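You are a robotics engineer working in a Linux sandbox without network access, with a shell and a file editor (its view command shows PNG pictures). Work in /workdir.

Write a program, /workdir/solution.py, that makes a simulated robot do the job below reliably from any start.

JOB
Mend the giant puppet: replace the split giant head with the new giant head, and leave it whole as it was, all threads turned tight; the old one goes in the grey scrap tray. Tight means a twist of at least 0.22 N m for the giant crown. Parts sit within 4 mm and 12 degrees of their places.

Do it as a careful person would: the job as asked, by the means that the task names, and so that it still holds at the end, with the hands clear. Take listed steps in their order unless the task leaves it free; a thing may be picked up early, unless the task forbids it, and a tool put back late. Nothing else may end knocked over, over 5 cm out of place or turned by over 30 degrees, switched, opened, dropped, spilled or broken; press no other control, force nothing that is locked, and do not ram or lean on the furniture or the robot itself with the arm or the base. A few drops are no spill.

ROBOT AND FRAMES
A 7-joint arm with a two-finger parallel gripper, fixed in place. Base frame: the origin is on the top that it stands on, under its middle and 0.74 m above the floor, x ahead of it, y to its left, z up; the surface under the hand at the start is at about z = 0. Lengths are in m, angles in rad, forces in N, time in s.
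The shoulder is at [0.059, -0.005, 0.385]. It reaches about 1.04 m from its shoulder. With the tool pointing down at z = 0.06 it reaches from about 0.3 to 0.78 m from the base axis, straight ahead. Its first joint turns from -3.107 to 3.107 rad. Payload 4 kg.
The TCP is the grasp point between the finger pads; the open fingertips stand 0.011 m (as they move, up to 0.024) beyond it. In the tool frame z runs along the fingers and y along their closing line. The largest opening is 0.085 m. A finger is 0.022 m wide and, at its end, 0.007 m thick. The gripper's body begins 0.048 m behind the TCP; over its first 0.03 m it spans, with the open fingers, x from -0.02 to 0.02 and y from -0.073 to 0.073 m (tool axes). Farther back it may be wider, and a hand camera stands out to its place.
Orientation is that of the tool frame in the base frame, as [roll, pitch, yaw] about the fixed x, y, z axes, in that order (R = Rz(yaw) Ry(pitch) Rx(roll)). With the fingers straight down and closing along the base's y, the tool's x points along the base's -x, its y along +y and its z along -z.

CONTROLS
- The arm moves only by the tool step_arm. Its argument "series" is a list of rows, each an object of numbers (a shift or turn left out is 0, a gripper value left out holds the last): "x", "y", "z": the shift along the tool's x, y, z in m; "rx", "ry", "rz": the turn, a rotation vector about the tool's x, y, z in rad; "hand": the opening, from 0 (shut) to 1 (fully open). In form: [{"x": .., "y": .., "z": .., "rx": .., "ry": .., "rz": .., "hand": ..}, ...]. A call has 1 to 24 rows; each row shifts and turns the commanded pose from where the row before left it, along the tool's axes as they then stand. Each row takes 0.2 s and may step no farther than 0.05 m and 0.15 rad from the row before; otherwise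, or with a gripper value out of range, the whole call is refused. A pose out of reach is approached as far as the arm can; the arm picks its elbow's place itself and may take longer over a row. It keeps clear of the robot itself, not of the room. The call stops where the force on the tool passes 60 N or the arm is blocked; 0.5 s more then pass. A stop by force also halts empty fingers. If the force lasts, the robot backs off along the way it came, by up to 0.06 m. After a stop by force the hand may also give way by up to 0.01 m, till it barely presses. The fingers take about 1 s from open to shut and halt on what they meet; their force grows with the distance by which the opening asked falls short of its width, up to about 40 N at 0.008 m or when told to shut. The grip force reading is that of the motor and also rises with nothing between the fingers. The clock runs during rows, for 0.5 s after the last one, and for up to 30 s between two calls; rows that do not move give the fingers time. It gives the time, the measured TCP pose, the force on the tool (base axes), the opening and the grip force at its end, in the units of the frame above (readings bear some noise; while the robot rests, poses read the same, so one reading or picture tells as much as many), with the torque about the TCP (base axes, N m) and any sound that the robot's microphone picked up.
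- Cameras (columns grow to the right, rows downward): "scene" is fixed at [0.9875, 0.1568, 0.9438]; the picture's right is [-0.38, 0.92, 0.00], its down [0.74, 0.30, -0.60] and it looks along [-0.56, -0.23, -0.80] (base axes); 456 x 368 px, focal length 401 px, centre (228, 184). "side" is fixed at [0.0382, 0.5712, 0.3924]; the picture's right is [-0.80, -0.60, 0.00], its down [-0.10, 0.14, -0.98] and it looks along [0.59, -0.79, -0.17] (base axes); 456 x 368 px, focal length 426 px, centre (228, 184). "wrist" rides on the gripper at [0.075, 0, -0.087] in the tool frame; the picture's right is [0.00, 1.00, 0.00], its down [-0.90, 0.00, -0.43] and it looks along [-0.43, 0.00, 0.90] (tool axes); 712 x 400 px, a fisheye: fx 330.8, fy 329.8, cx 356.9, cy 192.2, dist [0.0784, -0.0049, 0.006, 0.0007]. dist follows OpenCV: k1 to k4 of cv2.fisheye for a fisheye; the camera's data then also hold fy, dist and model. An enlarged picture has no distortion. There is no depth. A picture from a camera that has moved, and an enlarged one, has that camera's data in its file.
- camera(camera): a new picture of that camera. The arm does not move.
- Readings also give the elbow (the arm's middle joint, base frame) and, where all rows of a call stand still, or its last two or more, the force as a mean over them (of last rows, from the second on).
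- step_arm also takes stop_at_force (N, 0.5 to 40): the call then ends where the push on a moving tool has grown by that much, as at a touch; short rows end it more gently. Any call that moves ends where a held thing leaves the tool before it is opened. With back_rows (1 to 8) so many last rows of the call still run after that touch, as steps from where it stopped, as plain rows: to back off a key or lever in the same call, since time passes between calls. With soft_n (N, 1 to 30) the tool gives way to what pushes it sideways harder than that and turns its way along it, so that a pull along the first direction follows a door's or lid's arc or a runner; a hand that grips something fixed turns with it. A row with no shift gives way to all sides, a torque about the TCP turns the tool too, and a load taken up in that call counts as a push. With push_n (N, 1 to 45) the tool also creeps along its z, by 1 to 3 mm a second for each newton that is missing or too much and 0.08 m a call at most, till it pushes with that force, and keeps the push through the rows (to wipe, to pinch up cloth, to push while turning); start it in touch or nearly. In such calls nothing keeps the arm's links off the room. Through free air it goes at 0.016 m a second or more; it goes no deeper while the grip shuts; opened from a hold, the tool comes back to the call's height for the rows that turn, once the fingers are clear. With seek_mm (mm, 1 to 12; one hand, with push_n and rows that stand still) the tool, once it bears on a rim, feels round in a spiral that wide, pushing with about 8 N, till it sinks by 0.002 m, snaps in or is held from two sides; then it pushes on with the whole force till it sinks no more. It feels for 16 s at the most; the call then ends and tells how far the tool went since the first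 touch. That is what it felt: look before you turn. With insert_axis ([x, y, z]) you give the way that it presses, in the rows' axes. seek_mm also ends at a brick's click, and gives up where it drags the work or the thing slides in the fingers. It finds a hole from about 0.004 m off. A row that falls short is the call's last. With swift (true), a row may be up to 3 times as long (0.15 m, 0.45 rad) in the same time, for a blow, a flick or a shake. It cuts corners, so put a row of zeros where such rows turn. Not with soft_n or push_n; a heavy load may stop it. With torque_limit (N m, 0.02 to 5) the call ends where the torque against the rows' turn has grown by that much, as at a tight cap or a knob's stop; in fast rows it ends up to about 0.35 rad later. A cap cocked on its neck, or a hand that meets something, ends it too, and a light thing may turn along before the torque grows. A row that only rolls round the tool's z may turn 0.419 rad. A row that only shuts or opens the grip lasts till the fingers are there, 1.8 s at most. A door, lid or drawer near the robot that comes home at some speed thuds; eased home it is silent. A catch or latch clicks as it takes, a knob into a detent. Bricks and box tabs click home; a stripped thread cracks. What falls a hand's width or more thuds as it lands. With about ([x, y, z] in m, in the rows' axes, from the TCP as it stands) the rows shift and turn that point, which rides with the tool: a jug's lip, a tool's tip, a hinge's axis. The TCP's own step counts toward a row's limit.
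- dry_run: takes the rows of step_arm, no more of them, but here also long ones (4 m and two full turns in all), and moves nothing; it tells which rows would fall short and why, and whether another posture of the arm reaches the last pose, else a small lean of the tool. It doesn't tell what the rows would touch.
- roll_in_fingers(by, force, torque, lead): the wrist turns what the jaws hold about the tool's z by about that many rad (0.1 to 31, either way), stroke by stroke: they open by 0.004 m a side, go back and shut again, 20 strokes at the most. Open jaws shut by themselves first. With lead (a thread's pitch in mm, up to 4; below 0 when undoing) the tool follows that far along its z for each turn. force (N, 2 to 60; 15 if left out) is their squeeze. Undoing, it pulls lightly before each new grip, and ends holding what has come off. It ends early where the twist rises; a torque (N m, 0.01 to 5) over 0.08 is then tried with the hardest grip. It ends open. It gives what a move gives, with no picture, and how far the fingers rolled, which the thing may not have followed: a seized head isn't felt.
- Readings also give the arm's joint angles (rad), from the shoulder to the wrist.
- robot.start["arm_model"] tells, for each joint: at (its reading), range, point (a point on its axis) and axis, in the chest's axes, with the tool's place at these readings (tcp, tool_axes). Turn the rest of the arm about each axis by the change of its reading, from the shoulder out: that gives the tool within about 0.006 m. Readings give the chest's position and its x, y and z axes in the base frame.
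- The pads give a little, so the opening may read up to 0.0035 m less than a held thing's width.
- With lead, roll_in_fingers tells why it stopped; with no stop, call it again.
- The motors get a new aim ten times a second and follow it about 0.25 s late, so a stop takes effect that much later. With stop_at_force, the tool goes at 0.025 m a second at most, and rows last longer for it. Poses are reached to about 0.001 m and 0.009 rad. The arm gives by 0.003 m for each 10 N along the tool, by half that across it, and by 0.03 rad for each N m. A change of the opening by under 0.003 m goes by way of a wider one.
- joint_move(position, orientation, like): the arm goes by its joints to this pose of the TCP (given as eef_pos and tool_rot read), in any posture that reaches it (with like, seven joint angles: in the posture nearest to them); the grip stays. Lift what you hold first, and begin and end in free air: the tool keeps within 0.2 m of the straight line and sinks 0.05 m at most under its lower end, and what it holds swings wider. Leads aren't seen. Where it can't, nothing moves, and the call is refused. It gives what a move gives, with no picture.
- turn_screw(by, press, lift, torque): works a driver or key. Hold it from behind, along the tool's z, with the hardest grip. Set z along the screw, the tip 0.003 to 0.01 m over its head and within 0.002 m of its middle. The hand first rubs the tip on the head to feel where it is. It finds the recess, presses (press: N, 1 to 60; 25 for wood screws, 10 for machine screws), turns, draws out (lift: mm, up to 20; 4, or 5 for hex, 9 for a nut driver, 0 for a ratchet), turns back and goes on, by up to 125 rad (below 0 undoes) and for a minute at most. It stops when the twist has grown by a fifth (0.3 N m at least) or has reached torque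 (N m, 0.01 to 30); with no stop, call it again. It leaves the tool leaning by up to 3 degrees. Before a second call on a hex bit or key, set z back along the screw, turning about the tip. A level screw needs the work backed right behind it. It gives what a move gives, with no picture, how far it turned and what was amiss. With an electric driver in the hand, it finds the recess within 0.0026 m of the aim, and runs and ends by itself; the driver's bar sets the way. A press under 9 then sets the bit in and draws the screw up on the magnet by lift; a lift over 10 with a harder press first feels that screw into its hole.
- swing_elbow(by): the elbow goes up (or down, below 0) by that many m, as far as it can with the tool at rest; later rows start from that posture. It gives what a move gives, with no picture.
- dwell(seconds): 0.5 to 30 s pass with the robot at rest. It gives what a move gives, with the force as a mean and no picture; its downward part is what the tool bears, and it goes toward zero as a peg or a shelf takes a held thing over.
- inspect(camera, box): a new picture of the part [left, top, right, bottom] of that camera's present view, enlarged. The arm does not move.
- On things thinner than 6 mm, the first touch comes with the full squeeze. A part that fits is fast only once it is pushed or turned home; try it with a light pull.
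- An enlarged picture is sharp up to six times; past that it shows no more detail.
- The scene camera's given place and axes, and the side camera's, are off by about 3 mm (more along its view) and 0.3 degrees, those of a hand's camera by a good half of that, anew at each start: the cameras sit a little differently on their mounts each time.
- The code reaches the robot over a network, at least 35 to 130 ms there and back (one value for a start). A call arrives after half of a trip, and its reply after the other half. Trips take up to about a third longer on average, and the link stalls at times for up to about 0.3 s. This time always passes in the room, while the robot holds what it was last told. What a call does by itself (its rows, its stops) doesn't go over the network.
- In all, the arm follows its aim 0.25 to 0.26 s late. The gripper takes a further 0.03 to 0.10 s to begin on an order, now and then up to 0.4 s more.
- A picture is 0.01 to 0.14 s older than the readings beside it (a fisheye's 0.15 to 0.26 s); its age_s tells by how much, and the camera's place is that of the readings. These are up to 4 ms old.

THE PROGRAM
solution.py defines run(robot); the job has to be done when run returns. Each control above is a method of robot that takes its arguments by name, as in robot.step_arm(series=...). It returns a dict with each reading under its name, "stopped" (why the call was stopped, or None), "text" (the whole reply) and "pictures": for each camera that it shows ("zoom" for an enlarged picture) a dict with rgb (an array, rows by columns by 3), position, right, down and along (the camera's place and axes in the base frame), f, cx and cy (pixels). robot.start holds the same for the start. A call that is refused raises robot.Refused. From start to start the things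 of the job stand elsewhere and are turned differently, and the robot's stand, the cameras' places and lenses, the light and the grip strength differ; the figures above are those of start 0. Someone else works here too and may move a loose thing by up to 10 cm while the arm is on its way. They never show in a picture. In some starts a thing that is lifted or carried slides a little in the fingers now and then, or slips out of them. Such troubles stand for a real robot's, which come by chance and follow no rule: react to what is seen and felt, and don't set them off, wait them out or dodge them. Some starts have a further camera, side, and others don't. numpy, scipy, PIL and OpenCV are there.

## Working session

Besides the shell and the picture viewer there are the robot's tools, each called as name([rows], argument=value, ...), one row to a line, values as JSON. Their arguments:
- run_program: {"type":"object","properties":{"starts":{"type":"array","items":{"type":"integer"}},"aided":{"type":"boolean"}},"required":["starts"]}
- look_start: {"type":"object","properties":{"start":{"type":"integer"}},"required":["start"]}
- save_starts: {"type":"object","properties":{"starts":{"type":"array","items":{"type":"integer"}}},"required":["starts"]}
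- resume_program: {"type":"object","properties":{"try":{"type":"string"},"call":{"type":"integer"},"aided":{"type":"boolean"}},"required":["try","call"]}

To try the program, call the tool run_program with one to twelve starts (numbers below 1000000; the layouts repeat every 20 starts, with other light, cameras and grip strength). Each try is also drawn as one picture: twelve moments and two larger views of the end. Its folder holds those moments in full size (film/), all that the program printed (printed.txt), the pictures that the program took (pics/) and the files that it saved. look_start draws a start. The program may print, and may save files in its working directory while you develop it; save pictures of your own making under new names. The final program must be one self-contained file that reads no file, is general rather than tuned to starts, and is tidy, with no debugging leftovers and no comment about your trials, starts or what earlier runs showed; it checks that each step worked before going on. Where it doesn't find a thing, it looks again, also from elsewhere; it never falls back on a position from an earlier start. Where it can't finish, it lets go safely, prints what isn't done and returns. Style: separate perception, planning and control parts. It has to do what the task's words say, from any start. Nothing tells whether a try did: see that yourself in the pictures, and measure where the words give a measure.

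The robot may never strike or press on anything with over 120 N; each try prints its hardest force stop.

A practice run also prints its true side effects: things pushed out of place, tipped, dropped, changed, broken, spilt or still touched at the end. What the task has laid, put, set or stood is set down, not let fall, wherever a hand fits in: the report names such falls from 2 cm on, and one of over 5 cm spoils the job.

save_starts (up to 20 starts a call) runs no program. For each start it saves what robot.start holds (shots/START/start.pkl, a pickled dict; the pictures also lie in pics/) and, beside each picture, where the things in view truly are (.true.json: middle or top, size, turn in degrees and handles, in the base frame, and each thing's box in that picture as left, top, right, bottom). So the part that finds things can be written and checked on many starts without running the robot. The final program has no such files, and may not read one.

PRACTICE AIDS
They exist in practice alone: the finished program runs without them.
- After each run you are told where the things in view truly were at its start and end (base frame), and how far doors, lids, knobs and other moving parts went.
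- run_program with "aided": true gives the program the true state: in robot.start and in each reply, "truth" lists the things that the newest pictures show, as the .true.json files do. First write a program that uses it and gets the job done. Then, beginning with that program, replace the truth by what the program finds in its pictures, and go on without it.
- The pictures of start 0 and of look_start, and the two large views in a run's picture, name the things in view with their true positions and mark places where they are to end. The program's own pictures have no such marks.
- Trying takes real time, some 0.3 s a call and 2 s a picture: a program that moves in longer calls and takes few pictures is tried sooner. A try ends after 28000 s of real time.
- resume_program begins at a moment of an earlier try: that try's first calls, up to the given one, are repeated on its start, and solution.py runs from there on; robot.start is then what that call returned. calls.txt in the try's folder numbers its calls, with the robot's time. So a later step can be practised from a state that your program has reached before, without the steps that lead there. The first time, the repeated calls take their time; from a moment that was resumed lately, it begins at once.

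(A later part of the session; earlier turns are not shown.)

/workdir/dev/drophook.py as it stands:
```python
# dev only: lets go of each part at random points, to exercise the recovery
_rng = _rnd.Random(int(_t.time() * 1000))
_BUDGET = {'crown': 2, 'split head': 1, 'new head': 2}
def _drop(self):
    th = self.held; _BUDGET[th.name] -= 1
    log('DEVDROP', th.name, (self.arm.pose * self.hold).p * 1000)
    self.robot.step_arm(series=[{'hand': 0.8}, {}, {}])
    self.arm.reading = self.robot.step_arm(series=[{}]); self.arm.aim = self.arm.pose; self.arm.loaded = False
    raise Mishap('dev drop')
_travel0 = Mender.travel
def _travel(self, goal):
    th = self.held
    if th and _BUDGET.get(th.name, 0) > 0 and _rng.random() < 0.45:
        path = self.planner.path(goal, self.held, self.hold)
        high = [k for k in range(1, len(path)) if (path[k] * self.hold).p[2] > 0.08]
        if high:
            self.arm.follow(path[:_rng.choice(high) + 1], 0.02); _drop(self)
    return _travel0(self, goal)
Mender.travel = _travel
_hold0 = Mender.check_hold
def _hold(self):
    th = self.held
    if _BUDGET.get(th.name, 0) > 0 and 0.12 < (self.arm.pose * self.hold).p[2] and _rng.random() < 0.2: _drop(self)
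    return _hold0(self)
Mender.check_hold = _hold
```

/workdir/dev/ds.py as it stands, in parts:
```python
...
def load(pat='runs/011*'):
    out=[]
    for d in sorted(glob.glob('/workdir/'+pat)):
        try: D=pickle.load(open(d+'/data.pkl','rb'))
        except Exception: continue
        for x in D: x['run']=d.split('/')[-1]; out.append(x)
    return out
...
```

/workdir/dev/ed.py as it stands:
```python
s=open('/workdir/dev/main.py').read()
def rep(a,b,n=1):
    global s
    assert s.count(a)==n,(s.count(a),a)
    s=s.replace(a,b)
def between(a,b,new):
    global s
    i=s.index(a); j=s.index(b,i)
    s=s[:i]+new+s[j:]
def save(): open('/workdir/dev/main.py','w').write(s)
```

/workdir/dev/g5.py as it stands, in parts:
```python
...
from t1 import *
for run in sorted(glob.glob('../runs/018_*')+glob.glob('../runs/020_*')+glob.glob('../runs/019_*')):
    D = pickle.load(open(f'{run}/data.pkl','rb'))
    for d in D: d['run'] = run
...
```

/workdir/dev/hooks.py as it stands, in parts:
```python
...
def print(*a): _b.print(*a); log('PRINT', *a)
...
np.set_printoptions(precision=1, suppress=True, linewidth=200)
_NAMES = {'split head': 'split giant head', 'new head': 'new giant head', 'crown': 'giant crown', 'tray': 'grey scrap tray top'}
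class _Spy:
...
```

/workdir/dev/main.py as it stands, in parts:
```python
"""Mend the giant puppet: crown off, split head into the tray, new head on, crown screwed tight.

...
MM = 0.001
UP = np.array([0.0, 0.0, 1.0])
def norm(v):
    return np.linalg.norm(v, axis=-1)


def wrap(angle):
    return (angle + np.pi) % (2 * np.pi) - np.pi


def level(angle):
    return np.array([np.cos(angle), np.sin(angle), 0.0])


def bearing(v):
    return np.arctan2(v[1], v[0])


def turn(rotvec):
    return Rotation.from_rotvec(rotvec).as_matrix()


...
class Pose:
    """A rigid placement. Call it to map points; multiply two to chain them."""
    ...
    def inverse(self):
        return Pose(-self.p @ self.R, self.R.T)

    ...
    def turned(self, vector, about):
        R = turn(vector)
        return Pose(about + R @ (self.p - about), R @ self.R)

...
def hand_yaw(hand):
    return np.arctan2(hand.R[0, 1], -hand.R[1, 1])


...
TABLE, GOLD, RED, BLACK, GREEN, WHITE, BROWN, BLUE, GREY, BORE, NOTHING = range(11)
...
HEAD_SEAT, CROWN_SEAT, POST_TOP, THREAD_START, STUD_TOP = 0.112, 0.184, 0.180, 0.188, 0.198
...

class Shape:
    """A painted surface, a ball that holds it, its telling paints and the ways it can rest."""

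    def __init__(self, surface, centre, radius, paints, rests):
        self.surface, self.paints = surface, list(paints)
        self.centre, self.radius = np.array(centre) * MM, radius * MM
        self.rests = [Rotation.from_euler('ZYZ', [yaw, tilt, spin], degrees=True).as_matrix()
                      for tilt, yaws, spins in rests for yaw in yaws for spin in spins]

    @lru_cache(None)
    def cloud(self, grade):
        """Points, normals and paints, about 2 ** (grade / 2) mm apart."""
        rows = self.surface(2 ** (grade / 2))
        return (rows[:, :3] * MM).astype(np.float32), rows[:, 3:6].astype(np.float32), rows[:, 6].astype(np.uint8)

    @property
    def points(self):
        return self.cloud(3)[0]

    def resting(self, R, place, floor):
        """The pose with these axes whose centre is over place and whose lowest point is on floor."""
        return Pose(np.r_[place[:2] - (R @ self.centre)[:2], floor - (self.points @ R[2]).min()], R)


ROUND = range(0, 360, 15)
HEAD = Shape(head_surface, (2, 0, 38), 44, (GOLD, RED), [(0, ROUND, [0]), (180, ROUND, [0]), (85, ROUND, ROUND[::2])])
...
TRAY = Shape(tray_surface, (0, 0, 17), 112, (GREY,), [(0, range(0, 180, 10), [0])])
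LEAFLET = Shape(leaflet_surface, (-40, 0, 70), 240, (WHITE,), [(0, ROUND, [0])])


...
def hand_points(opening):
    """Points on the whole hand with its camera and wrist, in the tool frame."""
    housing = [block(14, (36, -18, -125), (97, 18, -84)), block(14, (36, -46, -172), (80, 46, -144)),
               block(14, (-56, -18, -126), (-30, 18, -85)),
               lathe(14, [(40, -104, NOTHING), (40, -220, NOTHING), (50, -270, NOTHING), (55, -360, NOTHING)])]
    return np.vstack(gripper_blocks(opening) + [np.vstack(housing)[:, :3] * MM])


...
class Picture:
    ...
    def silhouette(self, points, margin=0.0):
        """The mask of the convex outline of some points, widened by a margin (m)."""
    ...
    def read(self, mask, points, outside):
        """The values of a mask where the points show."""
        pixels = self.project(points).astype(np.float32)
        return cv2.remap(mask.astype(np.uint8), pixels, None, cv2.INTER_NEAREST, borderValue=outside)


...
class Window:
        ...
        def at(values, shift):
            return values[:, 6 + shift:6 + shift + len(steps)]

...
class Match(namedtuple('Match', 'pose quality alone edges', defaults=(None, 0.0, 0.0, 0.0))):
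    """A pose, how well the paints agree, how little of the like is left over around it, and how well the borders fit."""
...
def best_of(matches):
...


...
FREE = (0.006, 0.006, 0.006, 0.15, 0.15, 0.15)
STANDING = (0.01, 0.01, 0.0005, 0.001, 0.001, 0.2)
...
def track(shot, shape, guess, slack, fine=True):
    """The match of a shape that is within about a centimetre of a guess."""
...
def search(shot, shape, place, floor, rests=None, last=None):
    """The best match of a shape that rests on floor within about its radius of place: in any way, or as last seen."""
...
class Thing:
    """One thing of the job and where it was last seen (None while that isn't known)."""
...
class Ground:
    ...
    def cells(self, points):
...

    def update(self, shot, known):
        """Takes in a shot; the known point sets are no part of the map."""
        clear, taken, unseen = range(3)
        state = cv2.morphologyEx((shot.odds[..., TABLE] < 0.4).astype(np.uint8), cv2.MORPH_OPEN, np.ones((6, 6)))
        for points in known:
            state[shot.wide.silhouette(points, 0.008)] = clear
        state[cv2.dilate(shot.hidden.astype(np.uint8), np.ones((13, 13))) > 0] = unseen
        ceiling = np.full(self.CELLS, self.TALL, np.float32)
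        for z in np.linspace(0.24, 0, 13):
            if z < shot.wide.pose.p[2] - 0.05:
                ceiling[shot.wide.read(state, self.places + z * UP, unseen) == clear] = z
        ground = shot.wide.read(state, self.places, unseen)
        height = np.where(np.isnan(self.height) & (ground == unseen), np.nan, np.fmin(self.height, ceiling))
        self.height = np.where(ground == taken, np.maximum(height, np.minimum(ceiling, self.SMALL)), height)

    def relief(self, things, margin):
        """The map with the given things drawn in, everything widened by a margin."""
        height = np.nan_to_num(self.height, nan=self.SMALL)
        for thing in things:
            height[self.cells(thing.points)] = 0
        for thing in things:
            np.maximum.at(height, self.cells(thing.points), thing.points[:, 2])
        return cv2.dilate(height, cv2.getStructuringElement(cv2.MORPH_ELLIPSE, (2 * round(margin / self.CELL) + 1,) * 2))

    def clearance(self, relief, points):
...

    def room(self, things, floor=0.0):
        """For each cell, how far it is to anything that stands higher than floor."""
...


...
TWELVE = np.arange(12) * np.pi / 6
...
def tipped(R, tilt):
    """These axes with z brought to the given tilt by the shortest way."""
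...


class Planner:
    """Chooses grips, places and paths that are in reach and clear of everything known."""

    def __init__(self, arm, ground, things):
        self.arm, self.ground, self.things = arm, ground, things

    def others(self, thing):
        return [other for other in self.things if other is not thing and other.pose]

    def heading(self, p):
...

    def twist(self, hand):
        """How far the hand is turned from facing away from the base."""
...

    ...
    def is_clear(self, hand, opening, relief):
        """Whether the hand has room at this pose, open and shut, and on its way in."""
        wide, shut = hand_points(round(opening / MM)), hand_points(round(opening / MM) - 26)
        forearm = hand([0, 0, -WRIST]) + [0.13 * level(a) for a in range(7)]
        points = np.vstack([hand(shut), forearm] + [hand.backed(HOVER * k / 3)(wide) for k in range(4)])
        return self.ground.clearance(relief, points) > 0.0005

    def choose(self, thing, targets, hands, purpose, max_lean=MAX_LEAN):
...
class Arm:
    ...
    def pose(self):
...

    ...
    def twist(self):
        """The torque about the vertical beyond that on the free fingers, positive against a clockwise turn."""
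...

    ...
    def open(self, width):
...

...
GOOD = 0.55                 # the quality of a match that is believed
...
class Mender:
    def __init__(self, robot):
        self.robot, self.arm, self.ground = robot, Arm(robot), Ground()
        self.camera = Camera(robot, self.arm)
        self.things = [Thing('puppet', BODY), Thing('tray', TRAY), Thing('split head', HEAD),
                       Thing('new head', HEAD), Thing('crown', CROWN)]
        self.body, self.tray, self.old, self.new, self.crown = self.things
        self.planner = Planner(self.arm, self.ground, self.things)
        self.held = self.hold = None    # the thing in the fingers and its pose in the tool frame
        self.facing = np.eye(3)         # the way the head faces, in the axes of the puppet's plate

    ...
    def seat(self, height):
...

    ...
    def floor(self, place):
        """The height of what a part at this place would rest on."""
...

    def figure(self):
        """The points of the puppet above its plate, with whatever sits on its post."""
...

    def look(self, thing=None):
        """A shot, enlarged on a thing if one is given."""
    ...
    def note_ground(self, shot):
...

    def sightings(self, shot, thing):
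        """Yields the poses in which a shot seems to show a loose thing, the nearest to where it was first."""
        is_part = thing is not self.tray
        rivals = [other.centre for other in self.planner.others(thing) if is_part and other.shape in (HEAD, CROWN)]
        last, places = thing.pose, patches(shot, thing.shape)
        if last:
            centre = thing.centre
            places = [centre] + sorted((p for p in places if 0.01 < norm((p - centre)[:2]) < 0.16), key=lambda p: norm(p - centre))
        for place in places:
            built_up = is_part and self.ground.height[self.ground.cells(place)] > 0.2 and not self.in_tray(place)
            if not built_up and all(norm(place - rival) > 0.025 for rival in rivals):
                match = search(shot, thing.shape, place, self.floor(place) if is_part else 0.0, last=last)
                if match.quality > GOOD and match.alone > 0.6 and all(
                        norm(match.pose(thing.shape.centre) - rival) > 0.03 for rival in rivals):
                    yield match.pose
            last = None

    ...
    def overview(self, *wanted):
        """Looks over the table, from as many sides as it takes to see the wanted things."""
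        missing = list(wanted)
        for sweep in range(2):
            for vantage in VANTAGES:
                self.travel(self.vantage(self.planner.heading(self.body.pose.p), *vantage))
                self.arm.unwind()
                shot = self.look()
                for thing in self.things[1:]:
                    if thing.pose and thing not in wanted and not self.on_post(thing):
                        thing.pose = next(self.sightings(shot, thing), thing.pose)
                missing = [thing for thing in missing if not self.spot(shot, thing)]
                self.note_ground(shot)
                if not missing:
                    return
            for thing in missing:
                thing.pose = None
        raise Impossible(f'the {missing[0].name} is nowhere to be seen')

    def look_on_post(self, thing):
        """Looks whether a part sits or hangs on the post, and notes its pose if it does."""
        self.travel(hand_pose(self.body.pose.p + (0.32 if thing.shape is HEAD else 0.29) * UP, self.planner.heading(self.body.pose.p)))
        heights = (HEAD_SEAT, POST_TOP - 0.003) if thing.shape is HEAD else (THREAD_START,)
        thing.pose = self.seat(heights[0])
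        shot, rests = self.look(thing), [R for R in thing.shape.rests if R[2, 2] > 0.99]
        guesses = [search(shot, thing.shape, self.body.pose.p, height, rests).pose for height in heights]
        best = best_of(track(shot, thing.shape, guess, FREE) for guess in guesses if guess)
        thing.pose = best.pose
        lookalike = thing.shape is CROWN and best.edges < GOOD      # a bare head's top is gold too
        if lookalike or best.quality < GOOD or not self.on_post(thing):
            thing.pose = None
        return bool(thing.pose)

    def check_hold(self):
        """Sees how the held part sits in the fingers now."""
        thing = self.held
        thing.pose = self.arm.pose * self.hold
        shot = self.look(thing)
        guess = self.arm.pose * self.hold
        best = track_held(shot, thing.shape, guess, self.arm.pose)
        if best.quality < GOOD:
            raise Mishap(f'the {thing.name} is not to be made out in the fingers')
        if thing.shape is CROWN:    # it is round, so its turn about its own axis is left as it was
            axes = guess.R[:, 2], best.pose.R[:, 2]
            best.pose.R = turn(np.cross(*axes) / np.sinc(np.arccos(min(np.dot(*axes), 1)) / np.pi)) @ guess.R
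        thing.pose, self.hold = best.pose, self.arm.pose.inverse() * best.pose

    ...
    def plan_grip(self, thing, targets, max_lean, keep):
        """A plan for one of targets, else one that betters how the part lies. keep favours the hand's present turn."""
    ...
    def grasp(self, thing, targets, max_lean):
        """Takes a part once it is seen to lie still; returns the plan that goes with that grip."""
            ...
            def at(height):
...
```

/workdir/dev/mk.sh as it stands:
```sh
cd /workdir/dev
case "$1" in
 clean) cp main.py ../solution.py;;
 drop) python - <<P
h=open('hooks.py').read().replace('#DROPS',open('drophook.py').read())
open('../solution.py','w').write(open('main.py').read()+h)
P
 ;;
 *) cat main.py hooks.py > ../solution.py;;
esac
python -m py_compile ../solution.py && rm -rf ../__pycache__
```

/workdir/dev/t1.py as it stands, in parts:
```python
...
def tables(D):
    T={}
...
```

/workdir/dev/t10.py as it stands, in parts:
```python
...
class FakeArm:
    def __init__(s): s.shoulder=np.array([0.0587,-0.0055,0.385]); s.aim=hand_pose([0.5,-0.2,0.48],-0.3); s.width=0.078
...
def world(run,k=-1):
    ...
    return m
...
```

```bash
cd /workdir/dev; cat > e33.py <<'EOF'
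from ed import *
rep('''        state = cv2.morphologyEx((shot.odds[..., TABLE] < 0.4).astype(np.uint8), cv2.MORPH_OPEN, np.ones((6, 6)))
        for points in known:
''', '''        state = cv2.morphologyEx((shot.odds[..., TABLE] < 0.4).astype(np.uint8), cv2.MORPH_OPEN, np.ones((6, 6)))
        _, labels, stats, _ = cv2.connectedComponentsWithStats(1 - state)
        state[(stats[:, cv2.CC_STAT_AREA] < 0.05 * state.size)[labels] & (labels > 0)] = unseen     # gold can pass for wood
        for points in known:
''')
rep('''        ceiling = np.full(self.CELLS, self.TALL, np.float32)
        for z in np.linspace(0.24, 0, 13):
            if z < shot.wide.pose.p[2] - 0.05:
                ceiling[shot.wide.read(state, self.places + z * UP, unseen) == clear] = z
        ground = shot.wide.read(state, self.places, unseen)
''', '''        ceiling, eye = np.full(self.CELLS, self.TALL, np.float32), shot.wide.pose.p
        steep = norm((self.places - eye)[..., :2]) < 2.5 * eye[2]       # grazing views tell little
        for z in np.linspace(0.24, 0, 13):
            if z < eye[2] - 0.05:
                ceiling[steep & (shot.wide.read(state, self.places + z * UP, unseen) == clear)] = z
        ground = np.where(steep, shot.wide.read(state, self.places, unseen), unseen)
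''')
rep('''    def relief(self, things, margin):''', '''    def bar(self, points):
        """Notes that something may reach up to the lowest of these points in each cell."""
        lowest = np.full(self.CELLS, np.inf, np.float32)
        np.minimum.at(lowest, self.cells(points), points[:, 2])
        lowest = cv2.erode(lowest, np.ones((5, 5)))
        self.height = np.where(lowest < self.TALL, np.fmax(self.height, lowest + 0.01), self.height)

    def relief(self, things, margin):''')
rep('''        self.planner = Planner(self.arm, self.ground, self.things)
''', '''        self.leaflet = Thing('leaflet', LEAFLET)
        self.planner = Planner(self.arm, self.ground, self.things + [self.leaflet])
''')
rep('''    def sightings(self, shot, thing):''', '''    def note_leaflet(self, shot):
        """Looks for a leaflet that leans back from the puppet: the hand has room over its face."""
        sides = [self.body.pose * Pose(np.zeros(3), turn(angle * UP)) for angle in TWELVE[::3]]
        best = best_of(track(shot, LEAFLET, side * Pose([-0.17, 0, 0]), STANDING) for side in sides)
        if best.quality > GOOD and best.edges > 0.3:
            self.leaflet.pose = best.pose * Pose([0.008, 0, 0])     # with a margin before it

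    def sightings(self, shot, thing):''')
rep('''                shot = self.look()
                for thing in self.things[1:]:''', '''                shot = self.look()
                if not self.leaflet.pose:
                    self.note_leaflet(shot)
                for thing in self.things[1:]:''')
rep('''        heights = (HEAD_SEAT, POST_TOP - 0.003) if thing.shape is HEAD else (THREAD_START,)
        thing.pose = self.seat(heights[0])
        shot, rests = self.look(thing), [R for R in thing.shape.rests if R[2, 2] > 0.99]
        guesses = [search(shot, thing.shape, self.body.pose.p, height, rests).pose for height in heights]
''', '''        upright = [R for R in thing.shape.rests if R[2, 2] > 0.99]
        ways = [(HEAD_SEAT, upright), (POST_TOP - 0.003, upright), (POST_TOP - 0.008, ASKEW)] if thing.shape is HEAD else [(THREAD_START, upright)]
        thing.pose = self.seat(ways[0][0])
        shot = self.look(thing)
        guesses = [search(shot, thing.shape, self.body.pose.p, *way).pose for way in ways]
''')
rep('''        self.rests = [Rotation.from_euler('ZYZ', [yaw, tilt, spin], degrees=True).as_matrix()
                      for tilt, yaws, spins in rests for yaw in yaws for spin in spins]
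''', '''        self.rests = attitudes(rests)
''')
rep('''class Shape:
    """A painted surface''', '''def attitudes(ways):
    """The axes for rows of (tilt, its directions, turns about the own axis), all in degrees."""
    return [Rotation.from_euler('ZYZ', [yaw, tilt, spin], degrees=True).as_matrix()
            for tilt, yaws, spins in ways for yaw in yaws for spin in spins]


class Shape:
    """A painted surface''')
rep('''LEAFLET = Shape(leaflet_surface, (-40, 0, 70), 240, (WHITE,), [(0, ROUND, [0])])
''', '''LEAFLET = Shape(leaflet_surface, (-40, 0, 70), 240, (WHITE,), [])
ASKEW = attitudes([(25, ROUND[::2], ROUND[::2]), (45, ROUND[::2], ROUND[::2])])     # a head that hangs on the stud
''')
rep('''        thing = self.held
        if thing and self.arm.loaded:
''', '''        thing = self.held
        if 'blocked' in (self.arm.reading.get('stopped') or ''):
            self.ground.bar(self.arm.pose(hand_points(round(self.arm.width / MM))))
        if thing and self.arm.loaded:
''')
save()
EOF
python e33.py; cat > g6.py <<'EOF'
import sys, pickle, glob, time, numpy as np, cv2
from t1 import *
for run in sorted(glob.glob('../runs/02[04]_*')+glob.glob('../runs/019_*')):
    D = pickle.load(open(f'{run}/data.pkl','rb'))
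    for d in D: d['run'] = run
    tables(D)
    for d in D:
        if d['tag'].startswith('look_on_post') and 'head' in d['tag']:
            name = d['tag'][13:-1]; B = Pose(*d['things']['puppet']); s = shot(d, d['table'])
            t = d['truth'].get({'split head': 'split giant head', 'new head': 'new giant head'}[name])
            on = t and t['centre'][2] > 0.12 and norm(np.array(t['centre'][:2]) - B.p[:2]) < 0.04
            upright = [R for R in HEAD.rests if R[2, 2] > 0.99]; t0 = time.time()
            ways = [(HEAD_SEAT, upright), (POST_TOP - 0.003, upright), (POST_TOP - 0.008, ASKEW)]
            gs = [search(s, HEAD, B.p, *w).pose for w in ways]
            ms = [track(s, HEAD, g, FREE) if g else Match() for g in gs]
            b = best_of(ms)
            ok = b.quality >= GOOD and norm((b.pose.p - B.p)[:2]) < 0.012 and b.pose.p[2] > 0.09
            print(run[8:], d['n'], 'true', bool(on), t and t['tilt'], '->', ok, ms.index(b), b.pose and 'tilt %.0f z %.0f off %.0f' % (np.degrees(b.pose.tilt), b.pose.p[2]*1000, 1000*norm((b.pose.p - B.p)[:2])), ' '.join('(%.2f %.2f %.2f)' % m[1:] for m in ms), '' if ok == bool(on) else 'XXXX', '%.1f' % (time.time()-t0), flush=True)
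EOF
python g6.py
```

```text
019_start20 165 true True 0 -> True 0 tilt 1 z 111 off 1 (0.87 0.74 0.83) (0.52 0.84 0.35) (0.55 0.92 0.29)  3.8
019_start20 258 true False 89 -> False 0 None (0.00 0.00 0.00) (0.00 0.00 0.00) (0.00 0.00 0.00)  2.1
019_start21 168 true True 0 -> True 0 tilt 1 z 111 off 1 (0.83 0.74 0.80) (0.49 0.84 0.33) (0.50 0.91 0.27)  3.7
019_start21 206 true False 84 -> False 0 None (0.00 0.00 0.00) (0.00 0.00 0.00) (0.00 0.00 0.00)  2.2
019_start22 163 true True 0 -> True 0 tilt 1 z 111 off 1 (0.84 0.76 0.83) (0.49 0.83 0.31) (0.52 0.91 0.30)  4.1
019_start22 201 true False 91 -> False 0 None (0.00 0.00 0.00) (0.00 0.00 0.00) (0.00 0.00 0.00)  2.4
019_start22 330 true False 0 -> False 0 None (0.00 0.00 0.00) (0.00 0.00 0.00) (0.00 0.00 0.00)  1.8
019_start23 169 true True 0 -> True 0 tilt 0 z 111 off 0 (0.84 0.75 0.78) (0.52 0.86 0.35) (0.54 0.87 0.31)  3.5
019_start23 207 true False 80 -> False 0 None (0.00 0.00 0.00) (0.00 0.00 0.00) (0.00 0.00 0.00)  1.9
019_start23 428 true False 89 -> False 0 None (0.00 0.00 0.00) (0.00 0.00 0.00) (0.00 0.00 0.00)  1.9
019_start25 160 true True 0 -> True 0 tilt 0 z 111 off 1 (0.85 0.77 0.84) (0.51 0.85 0.36) (0.53 0.91 0.29)  4.0
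019_start25 315 true False 84 -> False 0 None (0.00 0.00 0.00) (0.00 0.00 0.00) (0.00 0.00 0.00)  1.9
019_start26 164 true True 0 -> True 0 tilt 0 z 110 off 0 (0.80 0.81 0.80) (0.44 0.87 0.32) (0.53 0.93 0.31)  3.6
019_start26 199 true False 91 -> False 0 None (0.00 0.00 0.00) (0.00 0.00 0.00) (0.00 0.00 0.00)  1.9
019_start27 157 true True 0 -> True 0 tilt 1 z 110 off 1 (0.84 0.79 0.83) (0.46 0.87 0.33) (0.53 0.92 0.29)  3.6
019_start27 195 true False 89 -> False 0 None (0.00 0.00 0.00) (0.00 0.00 0.00) (0.00 0.00 0.00)  1.8
019_start27 298 true False 0 -> False 0 None (0.00 0.00 0.00) (0.00 0.00 0.00) (0.00 0.00 0.00)  1.9
019_start28 171 true True 0 -> True 0 tilt 1 z 111 off 1 (0.86 0.77 0.82) (0.50 0.82 0.35) (0.54 0.91 0.30)  5.7
019_start28 207 true False 86 -> False 0 None (0.00 0.00 0.00) (0.00 0.00 0.00) (0.00 0.00 0.00)  2.7
019_start28 351 true False 89 -> False 0 None (0.00 0.00 0.00) (0.00 0.00 0.00) (0.00 0.00 0.00)  2.1
020_start30 159 true True 0 -> True 0 tilt 1 z 111 off 1 (0.82 0.74 0.79) (0.49 0.85 0.34) (0.51 0.91 0.26)  4.1
020_start30 241 true True 18 -> True 1 tilt 18 z 180 off 1 (0.77 0.36 0.31) (0.93 0.82 1.00) (0.93 0.82 0.99)  4.3
020_start31 173 true True 0 -> True 0 tilt 0 z 110 off 0 (0.86 0.80 0.84) (0.48 0.80 0.29) (0.45 0.79 0.37)  5.6
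020_start31 257 true False 180 -> False 0 None (0.00 0.00 0.00) (0.00 0.00 0.00) (0.00 0.00 0.00)  2.9
020_start31 483 true True 0 -> True 0 tilt 1 z 111 off 0 (0.93 0.80 0.88) (0.54 0.79 0.40) (0.57 0.85 0.35)  5.9
020_start32 163 true True 0 -> True 0 tilt 1 z 111 off 1 (0.85 0.76 0.84) (0.50 0.83 0.33) (0.51 0.91 0.30)  5.9
020_start32 199 true False 84 -> False 0 None (0.00 0.00 0.00) (0.00 0.00 0.00) (0.00 0.00 0.00)  2.7
020_start32 358 true True 16 -> True 2 tilt 15 z 179 off 1 (0.52 0.47 0.34) (0.99 0.87 1.01) (0.99 0.87 1.02)  4.8
020_start32 386 true False 91 -> False 0 None (0.00 0.00 0.00) (0.00 0.00 0.00) (0.00 0.00 0.00)  2.6
020_start33 162 true True 0 -> True 0 tilt 0 z 111 off 0 (0.85 0.74 0.81) (0.50 0.84 0.34) (0.51 0.91 0.29)  5.1
020_start33 194 true True 0 -> True 0 tilt 0 z 111 off 1 (0.86 0.74 0.83) (0.53 0.81 0.32) (0.53 0.90 0.29)  4.9
020_start33 283 true True 13 -> True 2 tilt 14 z 172 off 1 (0.85 0.56 0.45) (0.93 0.84 0.99) (0.94 0.85 0.99)  3.8
020_start33 312 true False 84 -> False 0 None (0.00 0.00 0.00) (0.00 0.00 0.00) (0.00 0.00 0.00)  2.4
020_start34 237 true True 0 -> True 0 tilt 0 z 111 off 1 (0.85 0.82 0.85) (0.46 0.87 0.33) (0.54 0.93 0.32)  5.3
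020_start34 275 true False 79 -> False 0 None (0.00 0.00 0.00) (0.00 0.00 0.00) (0.00 0.00 0.00)  1.8
020_start34 398 true False 84 -> False 0 None (0.00 0.00 0.00) (0.00 0.00 0.00) (0.00 0.00 0.00)  2.4
020_start34 504 true True 0 -> True 0 tilt 1 z 111 off 1 (0.92 0.82 0.93) (0.50 0.87 0.38) (0.57 0.93 0.35)  5.6
020_start35 220 true True 0 -> True 0 tilt 1 z 111 off 1 (0.86 0.74 0.84) (0.53 0.83 0.34) (0.53 0.91 0.30)  6.1
020_start35 254 true False 84 -> False 0 None (0.00 0.00 0.00) (0.00 0.00 0.00) (0.00 0.00 0.00)  2.7
020_start35 378 true False 84 -> False 0 None (0.00 0.00 0.00) (0.00 0.00 0.00) (0.00 0.00 0.00)  2.7
020_start35 565 true True 10 -> True 1 tilt 9 z 178 off 3 (0.83 0.31 0.44) (0.99 0.80 1.07) (0.99 0.88 0.88)  5.2
020_start36 178 true True 0 -> True 0 tilt 0 z 111 off 1 (0.84 0.75 0.82) (0.49 0.83 0.32) (0.52 0.91 0.27)  4.1
020_start36 216 true False 80 -> False 0 None (0.00 0.00 0.00) (0.00 0.00 0.00) (0.00 0.00 0.00)  2.6
020_start36 337 true False 89 -> False 0 None (0.00 0.00 0.00) (0.00 0.00 0.00) (0.00 0.00 0.00)  2.4
020_start36 538 true False 91 -> False 0 None (0.00 0.00 0.00) (0.00 0.00 0.00) (0.00 0.00 0.00)  2.0
020_start36 657 true True 0 -> True 0 tilt 1 z 111 off 0 (0.92 0.76 0.89) (0.53 0.85 0.39) (0.55 0.92 0.32)  4.4
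020_start37 182 true True 0 -> True 0 tilt 1 z 112 off 1 (0.87 0.74 0.84) (0.53 0.81 0.32) (0.49 0.95 0.34)  5.4
020_start37 220 true False 81 -> False 0 None (0.00 0.00 0.00) (0.00 0.00 0.00) (0.00 0.00 0.00)  3.0
020_start37 324 true False 79 -> False 0 None (0.00 0.00 0.00) (0.00 0.00 0.00) (0.00 0.00 0.00)  2.3
020_start37 419 true False 180 -> False 0 None (0.00 0.00 0.00) (0.00 0.00 0.00) (0.00 0.00 0.00)  2.0
020_start37 549 true False 84 -> False 0 None (0.00 0.00 0.00) (0.00 0.00 0.00) (0.00 0.00 0.00)  1.9
020_start38 164 true True 0 -> True 0 tilt 1 z 111 off 1 (0.87 0.76 0.84) (0.53 0.81 0.36) (0.46 0.87 0.33)  3.6
020_start38 255 true False 89 -> False 0 None (0.00 0.00 0.00) (0.00 0.00 0.00) (0.00 0.00 0.00)  1.8
020_start39 161 true True 0 -> True 0 tilt 0 z 110 off 0 (0.83 0.80 0.82) (0.46 0.87 0.32) (0.55 0.93 0.30)  3.7
020_start39 246 true False 71 -> False 0 None (0.00 0.00 0.00) (0.00 0.00 0.00) (0.00 0.00 0.00)  2.1
020_start39 420 true False 80 -> False 0 None (0.00 0.00 0.00) (0.00 0.00 0.00) (0.00 0.00 0.00)  2.0
020_start39 585 true True 14 -> True 2 tilt 14 z 173 off 1 (0.80 0.55 0.44) (0.90 0.86 0.99) (0.90 0.87 1.00)  4.0
020_start44 153 true True 0 -> True 0 tilt 0 z 111 off 1 (0.86 0.74 0.81) (0.53 0.80 0.31) (0.53 0.92 0.31)  4.6
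024_start42 166 true True 0 -> True 0 tilt 1 z 111 off 1 (0.85 0.75 0.83) (0.51 0.82 0.34) (0.52 0.91 0.29)  4.3
024_start42 204 true False 52 -> False 0 None (0.00 0.00 0.00) (0.00 0.00 0.00) (0.00 0.00 0.00)  2.5
024_start42 296 true False 84 -> False 0 None (0.00 0.00 0.00) (0.00 0.00 0.00) (0.00 0.00 0.00)  2.9
024_start42 418 true True 19 -> True 2 tilt 19 z 179 off 2 (0.90 0.47 0.55) (0.97 0.87 0.99) (0.97 0.87 1.00)  4.5
024_start43 164 true True 0 -> True 0 tilt 1 z 111 off 1 (0.87 0.77 0.84) (0.52 0.81 0.36) (0.57 0.81 0.46)  5.3
024_start43 198 true True 8 -> True 2 tilt 8 z 170 off 1 (0.60 0.52 0.37) (0.92 0.80 0.92) (0.92 0.80 0.92)  5.6
024_start43 282 true True 45 -> True 2 tilt 46 z 187 off 3 (0.51 0.32 0.23) (0.63 0.78 0.49) (0.96 0.85 0.95)  5.3
024_start46 232 true True 0 -> True 0 tilt 0 z 110 off 0 (0.83 0.81 0.83) (0.48 0.80 0.32) (0.54 0.93 0.32)  4.4
024_start46 338 true True 0 -> True 0 tilt 0 z 111 off 1 (0.90 0.81 0.89) (0.49 0.87 0.38) (0.56 0.93 0.34)  4.9
024_start51 160 true True 0 -> True 0 tilt 0 z 111 off 0 (0.85 0.73 0.79) (0.60 0.86 0.33) (0.46 0.85 0.29)  5.4
024_start51 198 true False 79 -> False 0 None (0.00 0.00 0.00) (0.00 0.00 0.00) (0.00 0.00 0.00)  2.6
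024_start51 324 true True 0 -> True 0 tilt 1 z 112 off 1 (0.92 0.74 0.85) (0.70 0.85 0.37) (0.54 0.88 0.30)  4.3
024_start55 167 true True 0 -> True 0 tilt 1 z 111 off 1 (0.86 0.74 0.84) (0.52 0.80 0.31) (0.51 0.92 0.30)  3.8
024_start55 199 true False 89 -> False 0 None (0.00 0.00 0.00) (0.00 0.00 0.00) (0.00 0.00 0.00)  2.2
024_start55 271 true True 0 -> True 0 tilt 1 z 111 off 1 (0.92 0.74 0.91) (0.53 0.85 0.38) (0.55 0.92 0.33)  4.0
024_start59 159 true True 0 -> True 0 tilt 0 z 111 off 1 (0.85 0.80 0.83) (0.46 0.87 0.34) (0.55 0.92 0.31)  4.4
024_start59 200 true False 75 -> False 0 None (0.00 0.00 0.00) (0.00 0.00 0.00) (0.00 0.00 0.00)  2.3
024_start59 365 true False 84 -> False 0 None (0.00 0.00 0.00) (0.00 0.00 0.00) (0.00 0.00 0.00)  2.6
024_start59 464 true False 77 -> False 0 None (0.00 0.00 0.00) (0.00 0.00 0.00) (0.00 0.00 0.00)  2.6
```

```bash
cd /workdir/dev; cat t12.py; sed -n 1,60p t10.py
```

```text
from t10 import *
import sys
np.set_printoptions(precision=3,suppress=True)
rng=np.random.default_rng(int(sys.argv[1])); runs=['016_start%d'%k for k in (0,1,4,5,6,8,9,10,11,12,13)]
W={r:world(r) for r in runs}; ims=[]; res=[]
for it in range(int(sys.argv[2])):
    r=runs[rng.integers(len(runs))]; m=W[r]; P=m.planner
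    kind=rng.choice(['head','head','head','crown','crown','updown']); th=m.crown if kind=='crown' else m.new; keep=th.pose
    th.pose=None; room=m.ground.room(P.others(th)); rel0=m.ground.relief(P.others(th),0)
    while 1:
        p=m.body.pose.p+rng.normal(0,0.12,3)*[1,1,0]
        tilt={'head':85,'crown':rng.choice([104,123]),'updown':180}[kind]
        R=Rotation.from_euler('ZYZ',[rng.uniform(0,360),tilt,rng.choice([60,-60,90,-90,180,130,-130])],degrees=True).as_matrix()
        if m.ground.clearance(rel0,th.shape.resting(R,p,m.floor(p))(th.shape.points))>-0.001: break
    th.pose=th.shape.resting(R,p,m.floor(p)); first=th.pose; t0=time.process_time(); seq=[]
    T=[(0,m.seat(HEAD_SEAT))] if th is m.new else [(0,m.seat(THREAD_START).turned(a*UP,m.body.pose.p)) for a in range(6)]
    for k in range(7):
        try: h,_,t,pur=m.plan_grip(th,T,0.5 if th is m.new else 0.1,0); final=pur==0
        except Impossible: seq.append('IMPOSSIBLE'); break
        e=t*(th.pose.inverse()*h); sl=lambda h:(np.pi-h.tilt)*np.sign(h.R[:,2]@level(hand_yaw(h))+1e-9)
        seq.append(('DRAG%.0f'%(1000*norm(t.p-th.pose.p)) if pur==2 else '')+'(%.1f %.2f>%.1f %.2f t%.1f)'%(P.twist(h),sl(h),P.twist(e),sl(e),t.tilt))
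        if final: break
        th.pose=t if t.tilt>0.5 else th.shape.resting(tipped(t.R,0),t.p,0)
    else: seq.append('LOOP')
    rel=m.body.pose.inverse()
    print(r[4:],kind,tilt,'rho %.2f room %.2f'%(norm((p-m.arm.shoulder)[:2]),room[m.ground.cells(p)]),rel(p)[:2].round(2),'ax %.1f'%wrap(bearing(first.R[:,2])-P.heading(p)),*seq,'%.0fs'%(time.process_time()-t0),flush=True)
    th.pose=keep
from t1 import *
import pickle,time
class FakeArm:
    def __init__(s): s.shoulder=np.array([0.0587,-0.0055,0.385]); s.aim=hand_pose([0.5,-0.2,0.48],-0.3); s.width=0.078
    def can_follow(s,p): return True
def world(run,k=-1):
    D=pickle.load(open(f'/workdir/runs/{run}/data.pkl','rb')); m=Mender.__new__(Mender)
    m.arm=FakeArm(); m.ground=Ground(); m.ground.height=np.load(f'/workdir/runs/{run}/ground.npy')
    m.things=[Thing('puppet',BODY),Thing('tray',TRAY),Thing('split head',HEAD),Thing('new head',HEAD),Thing('crown',CROWN)]
    m.body,m.tray,m.old,m.new,m.crown=m.things; m.planner=Planner(m.arm,m.ground,m.things); m.held=None
    d=[d for d in D if d['tag'].startswith('grasp(new')][0]
    for t in m.things: t.pose=Pose(*d['things'][t.name])
    return m
if __name__=='__main__':
    m=world('016_start5'); m.new.pose=Pose([0.6313,-0.2588,0.0724],turn([np.pi,0,0])@turn([0,0,0.3]))
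    P=m.planner; th=m.new
    hands=grips(th,P.heading(th.centre)); rel=m.ground.relief(P.others(th),0.005)
    print(len(hands),sum(P.strain(h)<np.inf for _,h in hands),sum(P.strain(h)<np.inf and P.is_clear(h,HEAD,rel) for _,h in hands))
    T=P.table_places(th,th.centre); print(len(T))
    n=0;c=0
    for _,h in hands:
        if P.strain(h)<np.inf and P.is_clear(h,HEAD,rel):
            g=th.pose.inverse()*h
            ends=[t*g for _,t in T if P.strain(t*g)<np.inf]
            print('%.2f %.2f'%(P.twist(h),np.pi-h.tilt),len(ends),sum(P.is_clear(e.raised(0.002),HEAD,rel) for e in ends[:30]))
```

```bash
cd /workdir/dev; cat > t16.py <<'EOF'
from t10 import *
import sys
np.set_printoptions(precision=3,suppress=True)
def world2(run):
    """Rebuilds the map from the run's shots before the new head was gripped."""
    D=pickle.load(open(f'/workdir/runs/{run}/data.pkl','rb'))
    for d in D: d['run']=run
    tables(D); m=world(run); m.ground.height[:]=np.nan
    m.leaflet=Thing('leaflet',LEAFLET); m.planner.things=m.things+[m.leaflet]
    final={t.name:t.pose for t in m.things}
    for d in D:
        if d['tag'].startswith('grasp(new'): break
        if 'puppet' not in d['things'] or d['tag'].startswith(('check_hold','look_on','grasp')): continue
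        for t in m.things: t.pose=Pose(*d['things'][t.name]) if t.name in d['things'] else None
        s=shot(d,d['table']); s.hidden|=s.wide.silhouette(m.figure(),0.006)
        if d['width']<0.06: continue
        if not m.leaflet.pose: m.note_leaflet(s)
        m.note_ground(s)
    for t in m.things: t.pose=final[t.name]
    return m
rng=np.random.default_rng(int(sys.argv[1])); runs=['018_start%d'%k for k in (0,7,13,14,15,16,17,18)]
W={r:world2(r) for r in runs}
ims=[]
for m in W.values():
    g=m.ground.relief(m.planner.others(None),0); ims.append(cv2.applyColorMap((g/0.3*255).clip(0,255).astype(np.uint8), cv2.COLORMAP_JET))
cv2.imwrite('m.png',np.vstack([np.hstack(ims[:4]),np.hstack(ims[4:])]))
for it in range(int(sys.argv[2])):
    r=runs[rng.integers(len(runs))]; m=W[r]; P=m.planner
    kind=rng.choice(['head','head','head','crown','crown','updown','askew']); th=m.crown if kind=='crown' else m.new; keep=th.pose
    th.pose=None; room=m.ground.room(P.others(th)); rel0=m.ground.relief(P.others(th),0)
    while 1:
        p=m.leaflet.pose([rng.uniform(0.0,0.05),rng.uniform(-0.15,0.15),0]); p[2]=0
        tilt={'head':85,'crown':rng.choice([104,123]),'updown':180,'askew':rng.choice([25,35,45])}[kind]
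        R=Rotation.from_euler('ZYZ',[rng.uniform(0,360),tilt,rng.choice([60,-60,90,-90,180,130,-130])],degrees=True).as_matrix()
        if m.ground.clearance(rel0,th.shape.resting(R,p,m.floor(p))(th.shape.points))>-0.004: break
    th.pose=th.shape.resting(R,p,m.floor(p)) if kind!='askew' else Pose(m.body.pose.p+0.185*UP,R); first=th.pose; t0=time.process_time(); seq=[]
    T=[(0,m.seat(HEAD_SEAT))] if th is m.new else [(0,m.seat(THREAD_START).turned(a*UP,m.body.pose.p)) for a in range(6)]
    for k in range(7):
        try: h,_,t,pur=m.plan_grip(th,T,0.5 if th is m.new else 0.1,0); final=pur==0
        except Impossible: seq.append('IMPOSSIBLE'); break
        e=t*(th.pose.inverse()*h); sl=lambda h:(np.pi-h.tilt)*np.sign(h.R[:,2]@level(hand_yaw(h))+1e-9)
        seq.append(('DRAG%.0f'%(1000*norm(t.p-th.pose.p)) if pur==2 else '')+'(%.1f %.2f>%.1f %.2f t%.1f)'%(P.twist(h),sl(h),P.twist(e),sl(e),t.tilt))
        if final: break
        th.pose=t if t.tilt>0.5 else th.shape.resting(tipped(t.R,0),t.p,0)
    else: seq.append('LOOP')
    print(r[4:],kind,tilt,m.leaflet.pose.inverse()(p)[:2].round(3),'ax %.1f'%wrap(bearing(first.R[:,2])-P.heading(p)),*seq,'%.0fs'%(time.process_time()-t0),flush=True)
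    th.pose=keep
EOF
timeout 560 python t16.py 1 40
```

```text
start14 crown 123 [ 0.048 -0.107] ax 2.8 (-0.4 0.00>-1.5 0.00 t2.1) (-1.5 0.90>0.6 -0.85 t0.4) (0.5 0.00>-0.0 0.00 t0.0) 5s
start14 head 85 [ 0.038 -0.066] ax 0.8 DRAG30(0.4 0.30>0.3 0.30 t1.5) (0.7 -0.30>1.6 1.18 t0.0) (0.7 0.00>-1.0 -0.00 t0.0) 6s
start18 head 85 [ 0.046 -0.138] ax -2.8 DRAG40(0.6 0.00>0.6 0.00 t1.5) (0.4 0.30>-1.3 -1.18 t0.0) (0.2 0.00>1.9 -0.00 t0.0) 5s
start13 head 85 [0.041 0.055] ax 2.0 (-1.2 0.00>-1.5 0.00 t1.5) (-1.5 0.75>1.7 -0.73 t0.0) (0.1 0.00>-1.2 0.00 t0.0) 5s
start17 head 85 [ 0.042 -0.065] ax -1.8 DRAG110(1.3 0.00>1.1 0.00 t1.5) (1.3 0.45>-1.5 -1.03 t0.0) (0.5 0.00>1.7 0.00 t0.0) 6s
start17 updown 180 [ 0.048 -0.105] ax -0.2 (-1.6 1.20>-0.3 -0.44 t1.5) (-0.3 1.05>0.8 -0.45 t0.0) 6s
start14 crown 104 [0.044 0.048] ax -0.4 (-0.4 0.15>1.6 0.15 t1.8) (1.6 -0.75>1.6 1.07 t0.0) (0.0 0.00>-0.4 0.00 t0.0) 7s
start7 askew 35 [0.019 0.068] ax -2.6 (0.3 0.30>1.2 -0.31 t0.0) 0s
start17 head 85 [ 0.041 -0.047] ax 1.7 (-1.5 0.30>-0.8 -1.18 t0.0) (0.8 0.00>1.7 0.00 t0.0) 2s
start17 askew 25 [ 0.035 -0.111] ax 3.1 (-0.3 0.15>-0.2 -0.29 t0.0) (1.3 0.00>-1.5 0.00 t0.0) 2s
start14 crown 104 [0.023 0.026] ax -0.7 (-0.7 0.15>-1.6 0.15 t1.8) (1.6 1.05>0.5 -0.77 t0.0) (0.0 0.00>0.3 0.00 t0.0) 7s
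start13 head 85 [ 0.016 -0.056] ax 0.6 DRAG120(2.1 0.00>1.9 0.00 t1.5) (0.3 0.00>1.9 0.00 t1.5) (-1.3 0.60>1.9 -0.88 t0.0) (-0.4 0.00>-1.2 0.00 t0.0) 7s
start17 head 85 [0.038 0.029] ax -1.4 DRAG20(-1.3 0.30>-1.3 0.30 t1.5) (-1.3 0.15>-1.6 0.15 t1.5) (1.5 0.75>-1.2 -0.73 t0.0) (-0.3 0.00>1.7 0.00 t0.0) 9s
start13 crown 123 [ 0.039 -0.061] ax -2.3 DRAG120(1.0 -0.30>0.8 -0.30 t2.1) (0.7 0.90>-0.7 -0.85 t0.4) (0.0 0.00>0.3 0.00 t0.0) 6s
start18 head 85 [ 0.048 -0.03 ] ax -0.2 DRAG10(-0.3 0.00>-0.3 0.00 t1.5) (-0.2 0.15>-1.4 0.15 t1.5) (-1.4 -0.75>1.2 0.73 t0.0) (0.3 0.00>-1.2 0.00 t0.0) 10s
start0 askew 35 [0.02  0.142] ax -1.2 (-1.5 -0.30>-1.4 0.31 t0.0) 0s
start15 crown 123 [ 0.038 -0.042] ax -2.4 DRAG90(0.4 0.00>0.3 0.00 t2.1) (0.6 0.90>-0.9 -0.85 t0.4) (0.0 0.00>0.1 0.00 t0.0) 7s
start14 crown 123 [ 0.037 -0.017] ax 0.3 DRAG120(-0.1 0.00>-0.3 0.00 t2.1) (0.2 0.00>1.7 0.00 t2.1) (-1.5 0.90>0.6 -0.85 t0.4) (0.0 0.00>-0.2 0.00 t0.0) 9s
start0 updown 180 [ 0.05  -0.071] ax -2.0 (1.6 -0.75>1.5 0.89 t1.5) (-1.8 0.30>-1.3 -1.20 t0.0) (1.4 0.00>1.7 0.00 t0.0) 9s
start7 updown 180 [ 0.032 -0.041] ax 1.0 (1.6 -0.45>1.6 1.19 t1.5) (-1.7 0.75>1.0 -0.75 t0.0) (-0.5 0.00>2.1 0.00 t0.0) 8s
start14 crown 104 [ 0.024 -0.112] ax -1.9 DRAG90(-0.7 0.30>-0.9 0.30 t1.8) (-2.0 -0.75>-1.0 0.87 t0.2) (0.0 0.00>-0.1 0.00 t0.0) 8s
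start7 head 85 [0.04  0.032] ax -0.8 (-0.8 0.30>-1.5 0.30 t1.5) (1.7 0.75>0.5 -0.73 t0.0) (1.6 0.00>-1.0 0.00 t0.0) 9s
start15 head 85 [ 0.039 -0.075] ax 1.2 (1.1 -0.60>1.0 0.88 t0.0) (-1.0 0.00>-1.3 0.00 t0.0) 5s
start13 crown 123 [0.039 0.009] ax 1.0 DRAG120(1.3 0.00>1.4 0.00 t2.1) (1.1 0.00>-1.5 0.00 t2.1) (1.6 1.05>0.4 -0.90 t0.2) (0.5 0.00>-0.1 0.00 t0.0) 12s
start7 head 85 [0.042 0.132] ax 1.8 (-1.4 0.30>1.7 -1.18 t0.0) (-0.4 0.00>2.1 -0.00 t0.0) 3s
start16 head 85 [0.023 0.115] ax 1.1 DRAG70(-1.5 0.64>-1.6 0.64 t1.5) (-2.2 0.30>-0.7 -1.18 t0.0) (-0.7 0.00>1.9 -0.00 t0.0) 6s
start17 updown 180 [0.034 0.058] ax 0.8 (0.5 -0.75>1.7 0.89 t1.5) (1.6 0.00>-1.4 0.00 t1.5) (1.7 1.05>0.3 -0.45 t0.0) 6s
start0 head 85 [ 0.025 -0.023] ax 0.4 DRAG30(-1.3 0.30>-1.3 0.30 t1.5) (0.3 -0.30>1.2 1.18 t0.0) (1.2 0.00>-1.4 -0.00 t0.0) 5s
start13 crown 123 [ 0.042 -0.133] ax -2.1 (1.0 0.00>-1.2 0.00 t2.1) (-1.2 0.90>0.5 -0.85 t0.4) (0.0 0.00>0.1 0.00 t0.0) 4s
start15 head 85 [ 0.04 -0.07] ax 0.3 DRAG70(-1.2 0.30>-1.3 0.30 t1.5) (0.2 0.00>-1.6 0.00 t1.5) (1.6 1.05>-0.2 -0.43 t0.0) 4s
start13 updown 180 [0.046 0.005] ax 1.9 (1.0 -0.90>-1.3 0.74 t1.5) (1.9 0.45>-0.9 -1.05 t0.0) (-0.2 0.00>-1.2 0.00 t0.0) 5s
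start14 crown 123 [0.019 0.037] ax 1.3 DRAG120(-0.8 0.30>-0.7 0.30 t2.1) (1.3 0.00>-1.5 0.00 t2.1) (1.7 1.05>1.1 -0.90 t0.2) (0.0 0.00>0.5 0.00 t0.0) 8s
start17 crown 104 [0.041 0.094] ax -1.5 (-1.5 0.15>-1.5 0.15 t1.8) (1.7 1.05>0.3 -0.77 t0.0) (0.0 0.00>0.5 0.00 t0.0) 7s
start14 head 85 [0.047 0.094] ax 2.3 (-0.9 0.30>0.9 -1.18 t0.0) (-1.4 0.00>-1.0 0.00 t0.0) 2s
start16 crown 104 [ 0.032 -0.035] ax -3.0 DRAG20(1.8 0.00>1.8 0.00 t1.8) (0.1 0.00>1.5 0.00 t1.8) (1.5 0.90>0.5 -0.72 t0.2) (-0.5 0.00>0.0 0.00 t0.0) 9s
start15 head 85 [ 0.041 -0.01 ] ax -3.0 (0.1 0.30>-1.4 -1.18 t0.0) (-0.3 0.00>-1.3 -0.00 t0.0) 2s
start18 crown 123 [ 0.032 -0.066] ax 2.1 (-1.1 0.15>1.5 0.15 t2.1) (1.6 0.90>-0.6 -0.85 t0.4) (0.0 0.00>0.2 0.00 t0.0) 6s
start18 head 85 [ 0.027 -0.03 ] ax 0.6 DRAG30(-1.1 0.30>-1.1 0.30 t1.5) (0.5 -0.45>1.6 1.03 t0.0) (-0.7 0.00>1.9 -0.00 t0.0) 4s
start7 crown 123 [0.036 0.11 ] ax -1.0 (-1.0 0.15>-1.5 0.15 t2.1) (-1.5 -0.75>-1.0 1.20 t0.2) (0.0 0.00>0.4 0.00 t0.0) 8s
start14 crown 104 [ 0.035 -0.058] ax 2.5 (-0.6 0.15>-1.3 0.15 t1.8) (-1.3 0.75>1.8 -0.67 t0.4) (0.0 0.00>-0.2 0.00 t0.0) 6s
```

View /workdir/dev/m.png

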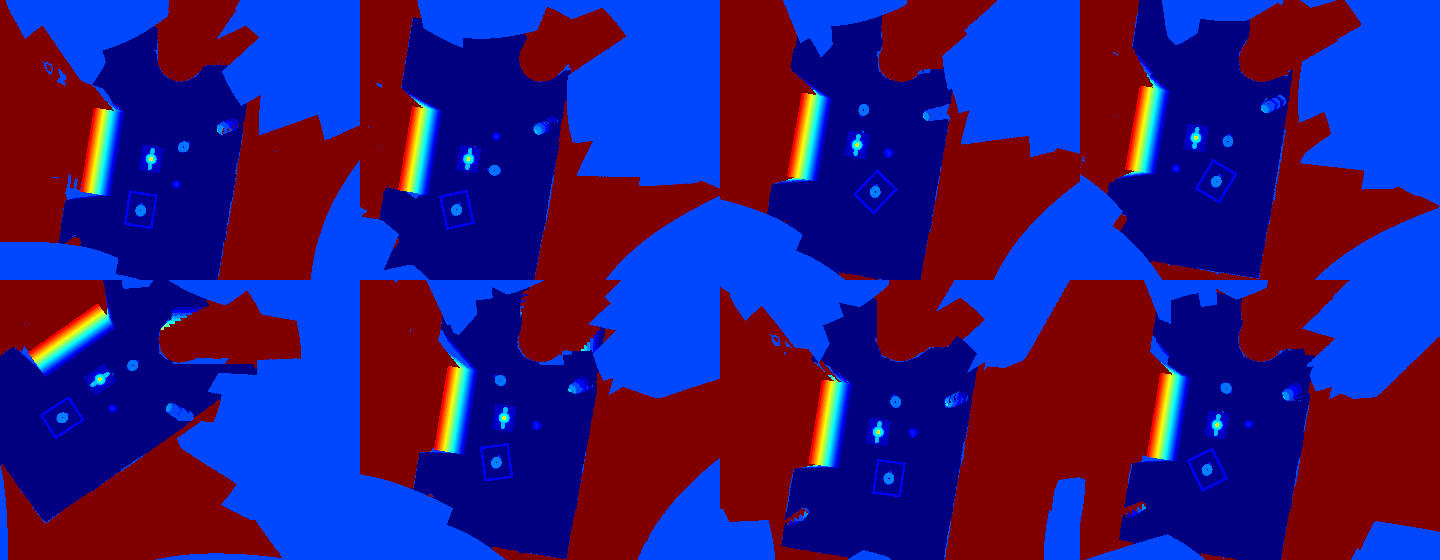

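```bash
cd /workdir/dev; cat > e34.py <<'EOF'
from ed import *
rep('''    def __init__(self, arm, ground, things):
        self.arm, self.ground, self.things = arm, ground, things

    def others(self, thing):
        return [other for other in self.things if other is not thing and other.pose]
''', '''    def __init__(self, arm, ground, things, leaflet):
        self.arm, self.ground, self.things, self.leaflet = arm, ground, things, leaflet

    def others(self, thing):
        return [other for other in self.things + [self.leaflet] if other is not thing and other.pose]
''')
rep('''        return self.ground.clearance(relief, points) > 0.0005
''', '''        if self.leaflet.pose and self.leaflet.pose.inverse()(points)[:, 0].min() < -0.18:    # a wall may be behind it
            return False
        return self.ground.clearance(relief, points) > 0.0005
''')
rep("self.things + [self.leaflet])\n        self.held", "self.things, self.leaflet)\n        self.held")
save()
EOF
python e34.py; sed -i 's/Planner(m.arm,m.ground,m.things)/Planner(m.arm,m.ground,m.things,Thing("leaflet",LEAFLET))/' t10.py; sed -i "s/m.leaflet=Thing('leaflet',LEAFLET); m.planner.things=m.things+\[m.leaflet\]/m.leaflet=m.planner.leaflet/; s/>-0.004: break/>-0.016: break/; s/rng.uniform(0.0,0.05)/rng.uniform(-0.01,0.03)/" t16.py; (timeout 550 python t16.py 2 40 > o2.txt &) ; timeout 550 python t16.py 3 40 > o3.txt; sleep 20; cat o2.txt o3.txt | cut -c1-150 | awk '{print}' | grep -c .; grep -h -E "IMPOSS|LOOP" o2.txt o3.txt
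```

```text
79
start15 crown 123 [0.014 0.147] ax 1.7 IMPOSSIBLE 3s
start7 crown 104 [ 0.028 -0.117] ax -2.7 DRAG90(-1.1 0.30>-1.0 0.30 t1.8) IMPOSSIBLE 6s
start17 head 85 [ 0.013 -0.009] ax 0.8 IMPOSSIBLE 2s
start18 head 85 [0.018 0.003] ax -2.7 IMPOSSIBLE 2s
start13 head 85 [0.01  0.063] ax 1.1 IMPOSSIBLE 2s
```

```bash
cd /workdir/dev; sh mk.sh drop
```

```text
(no output)
```

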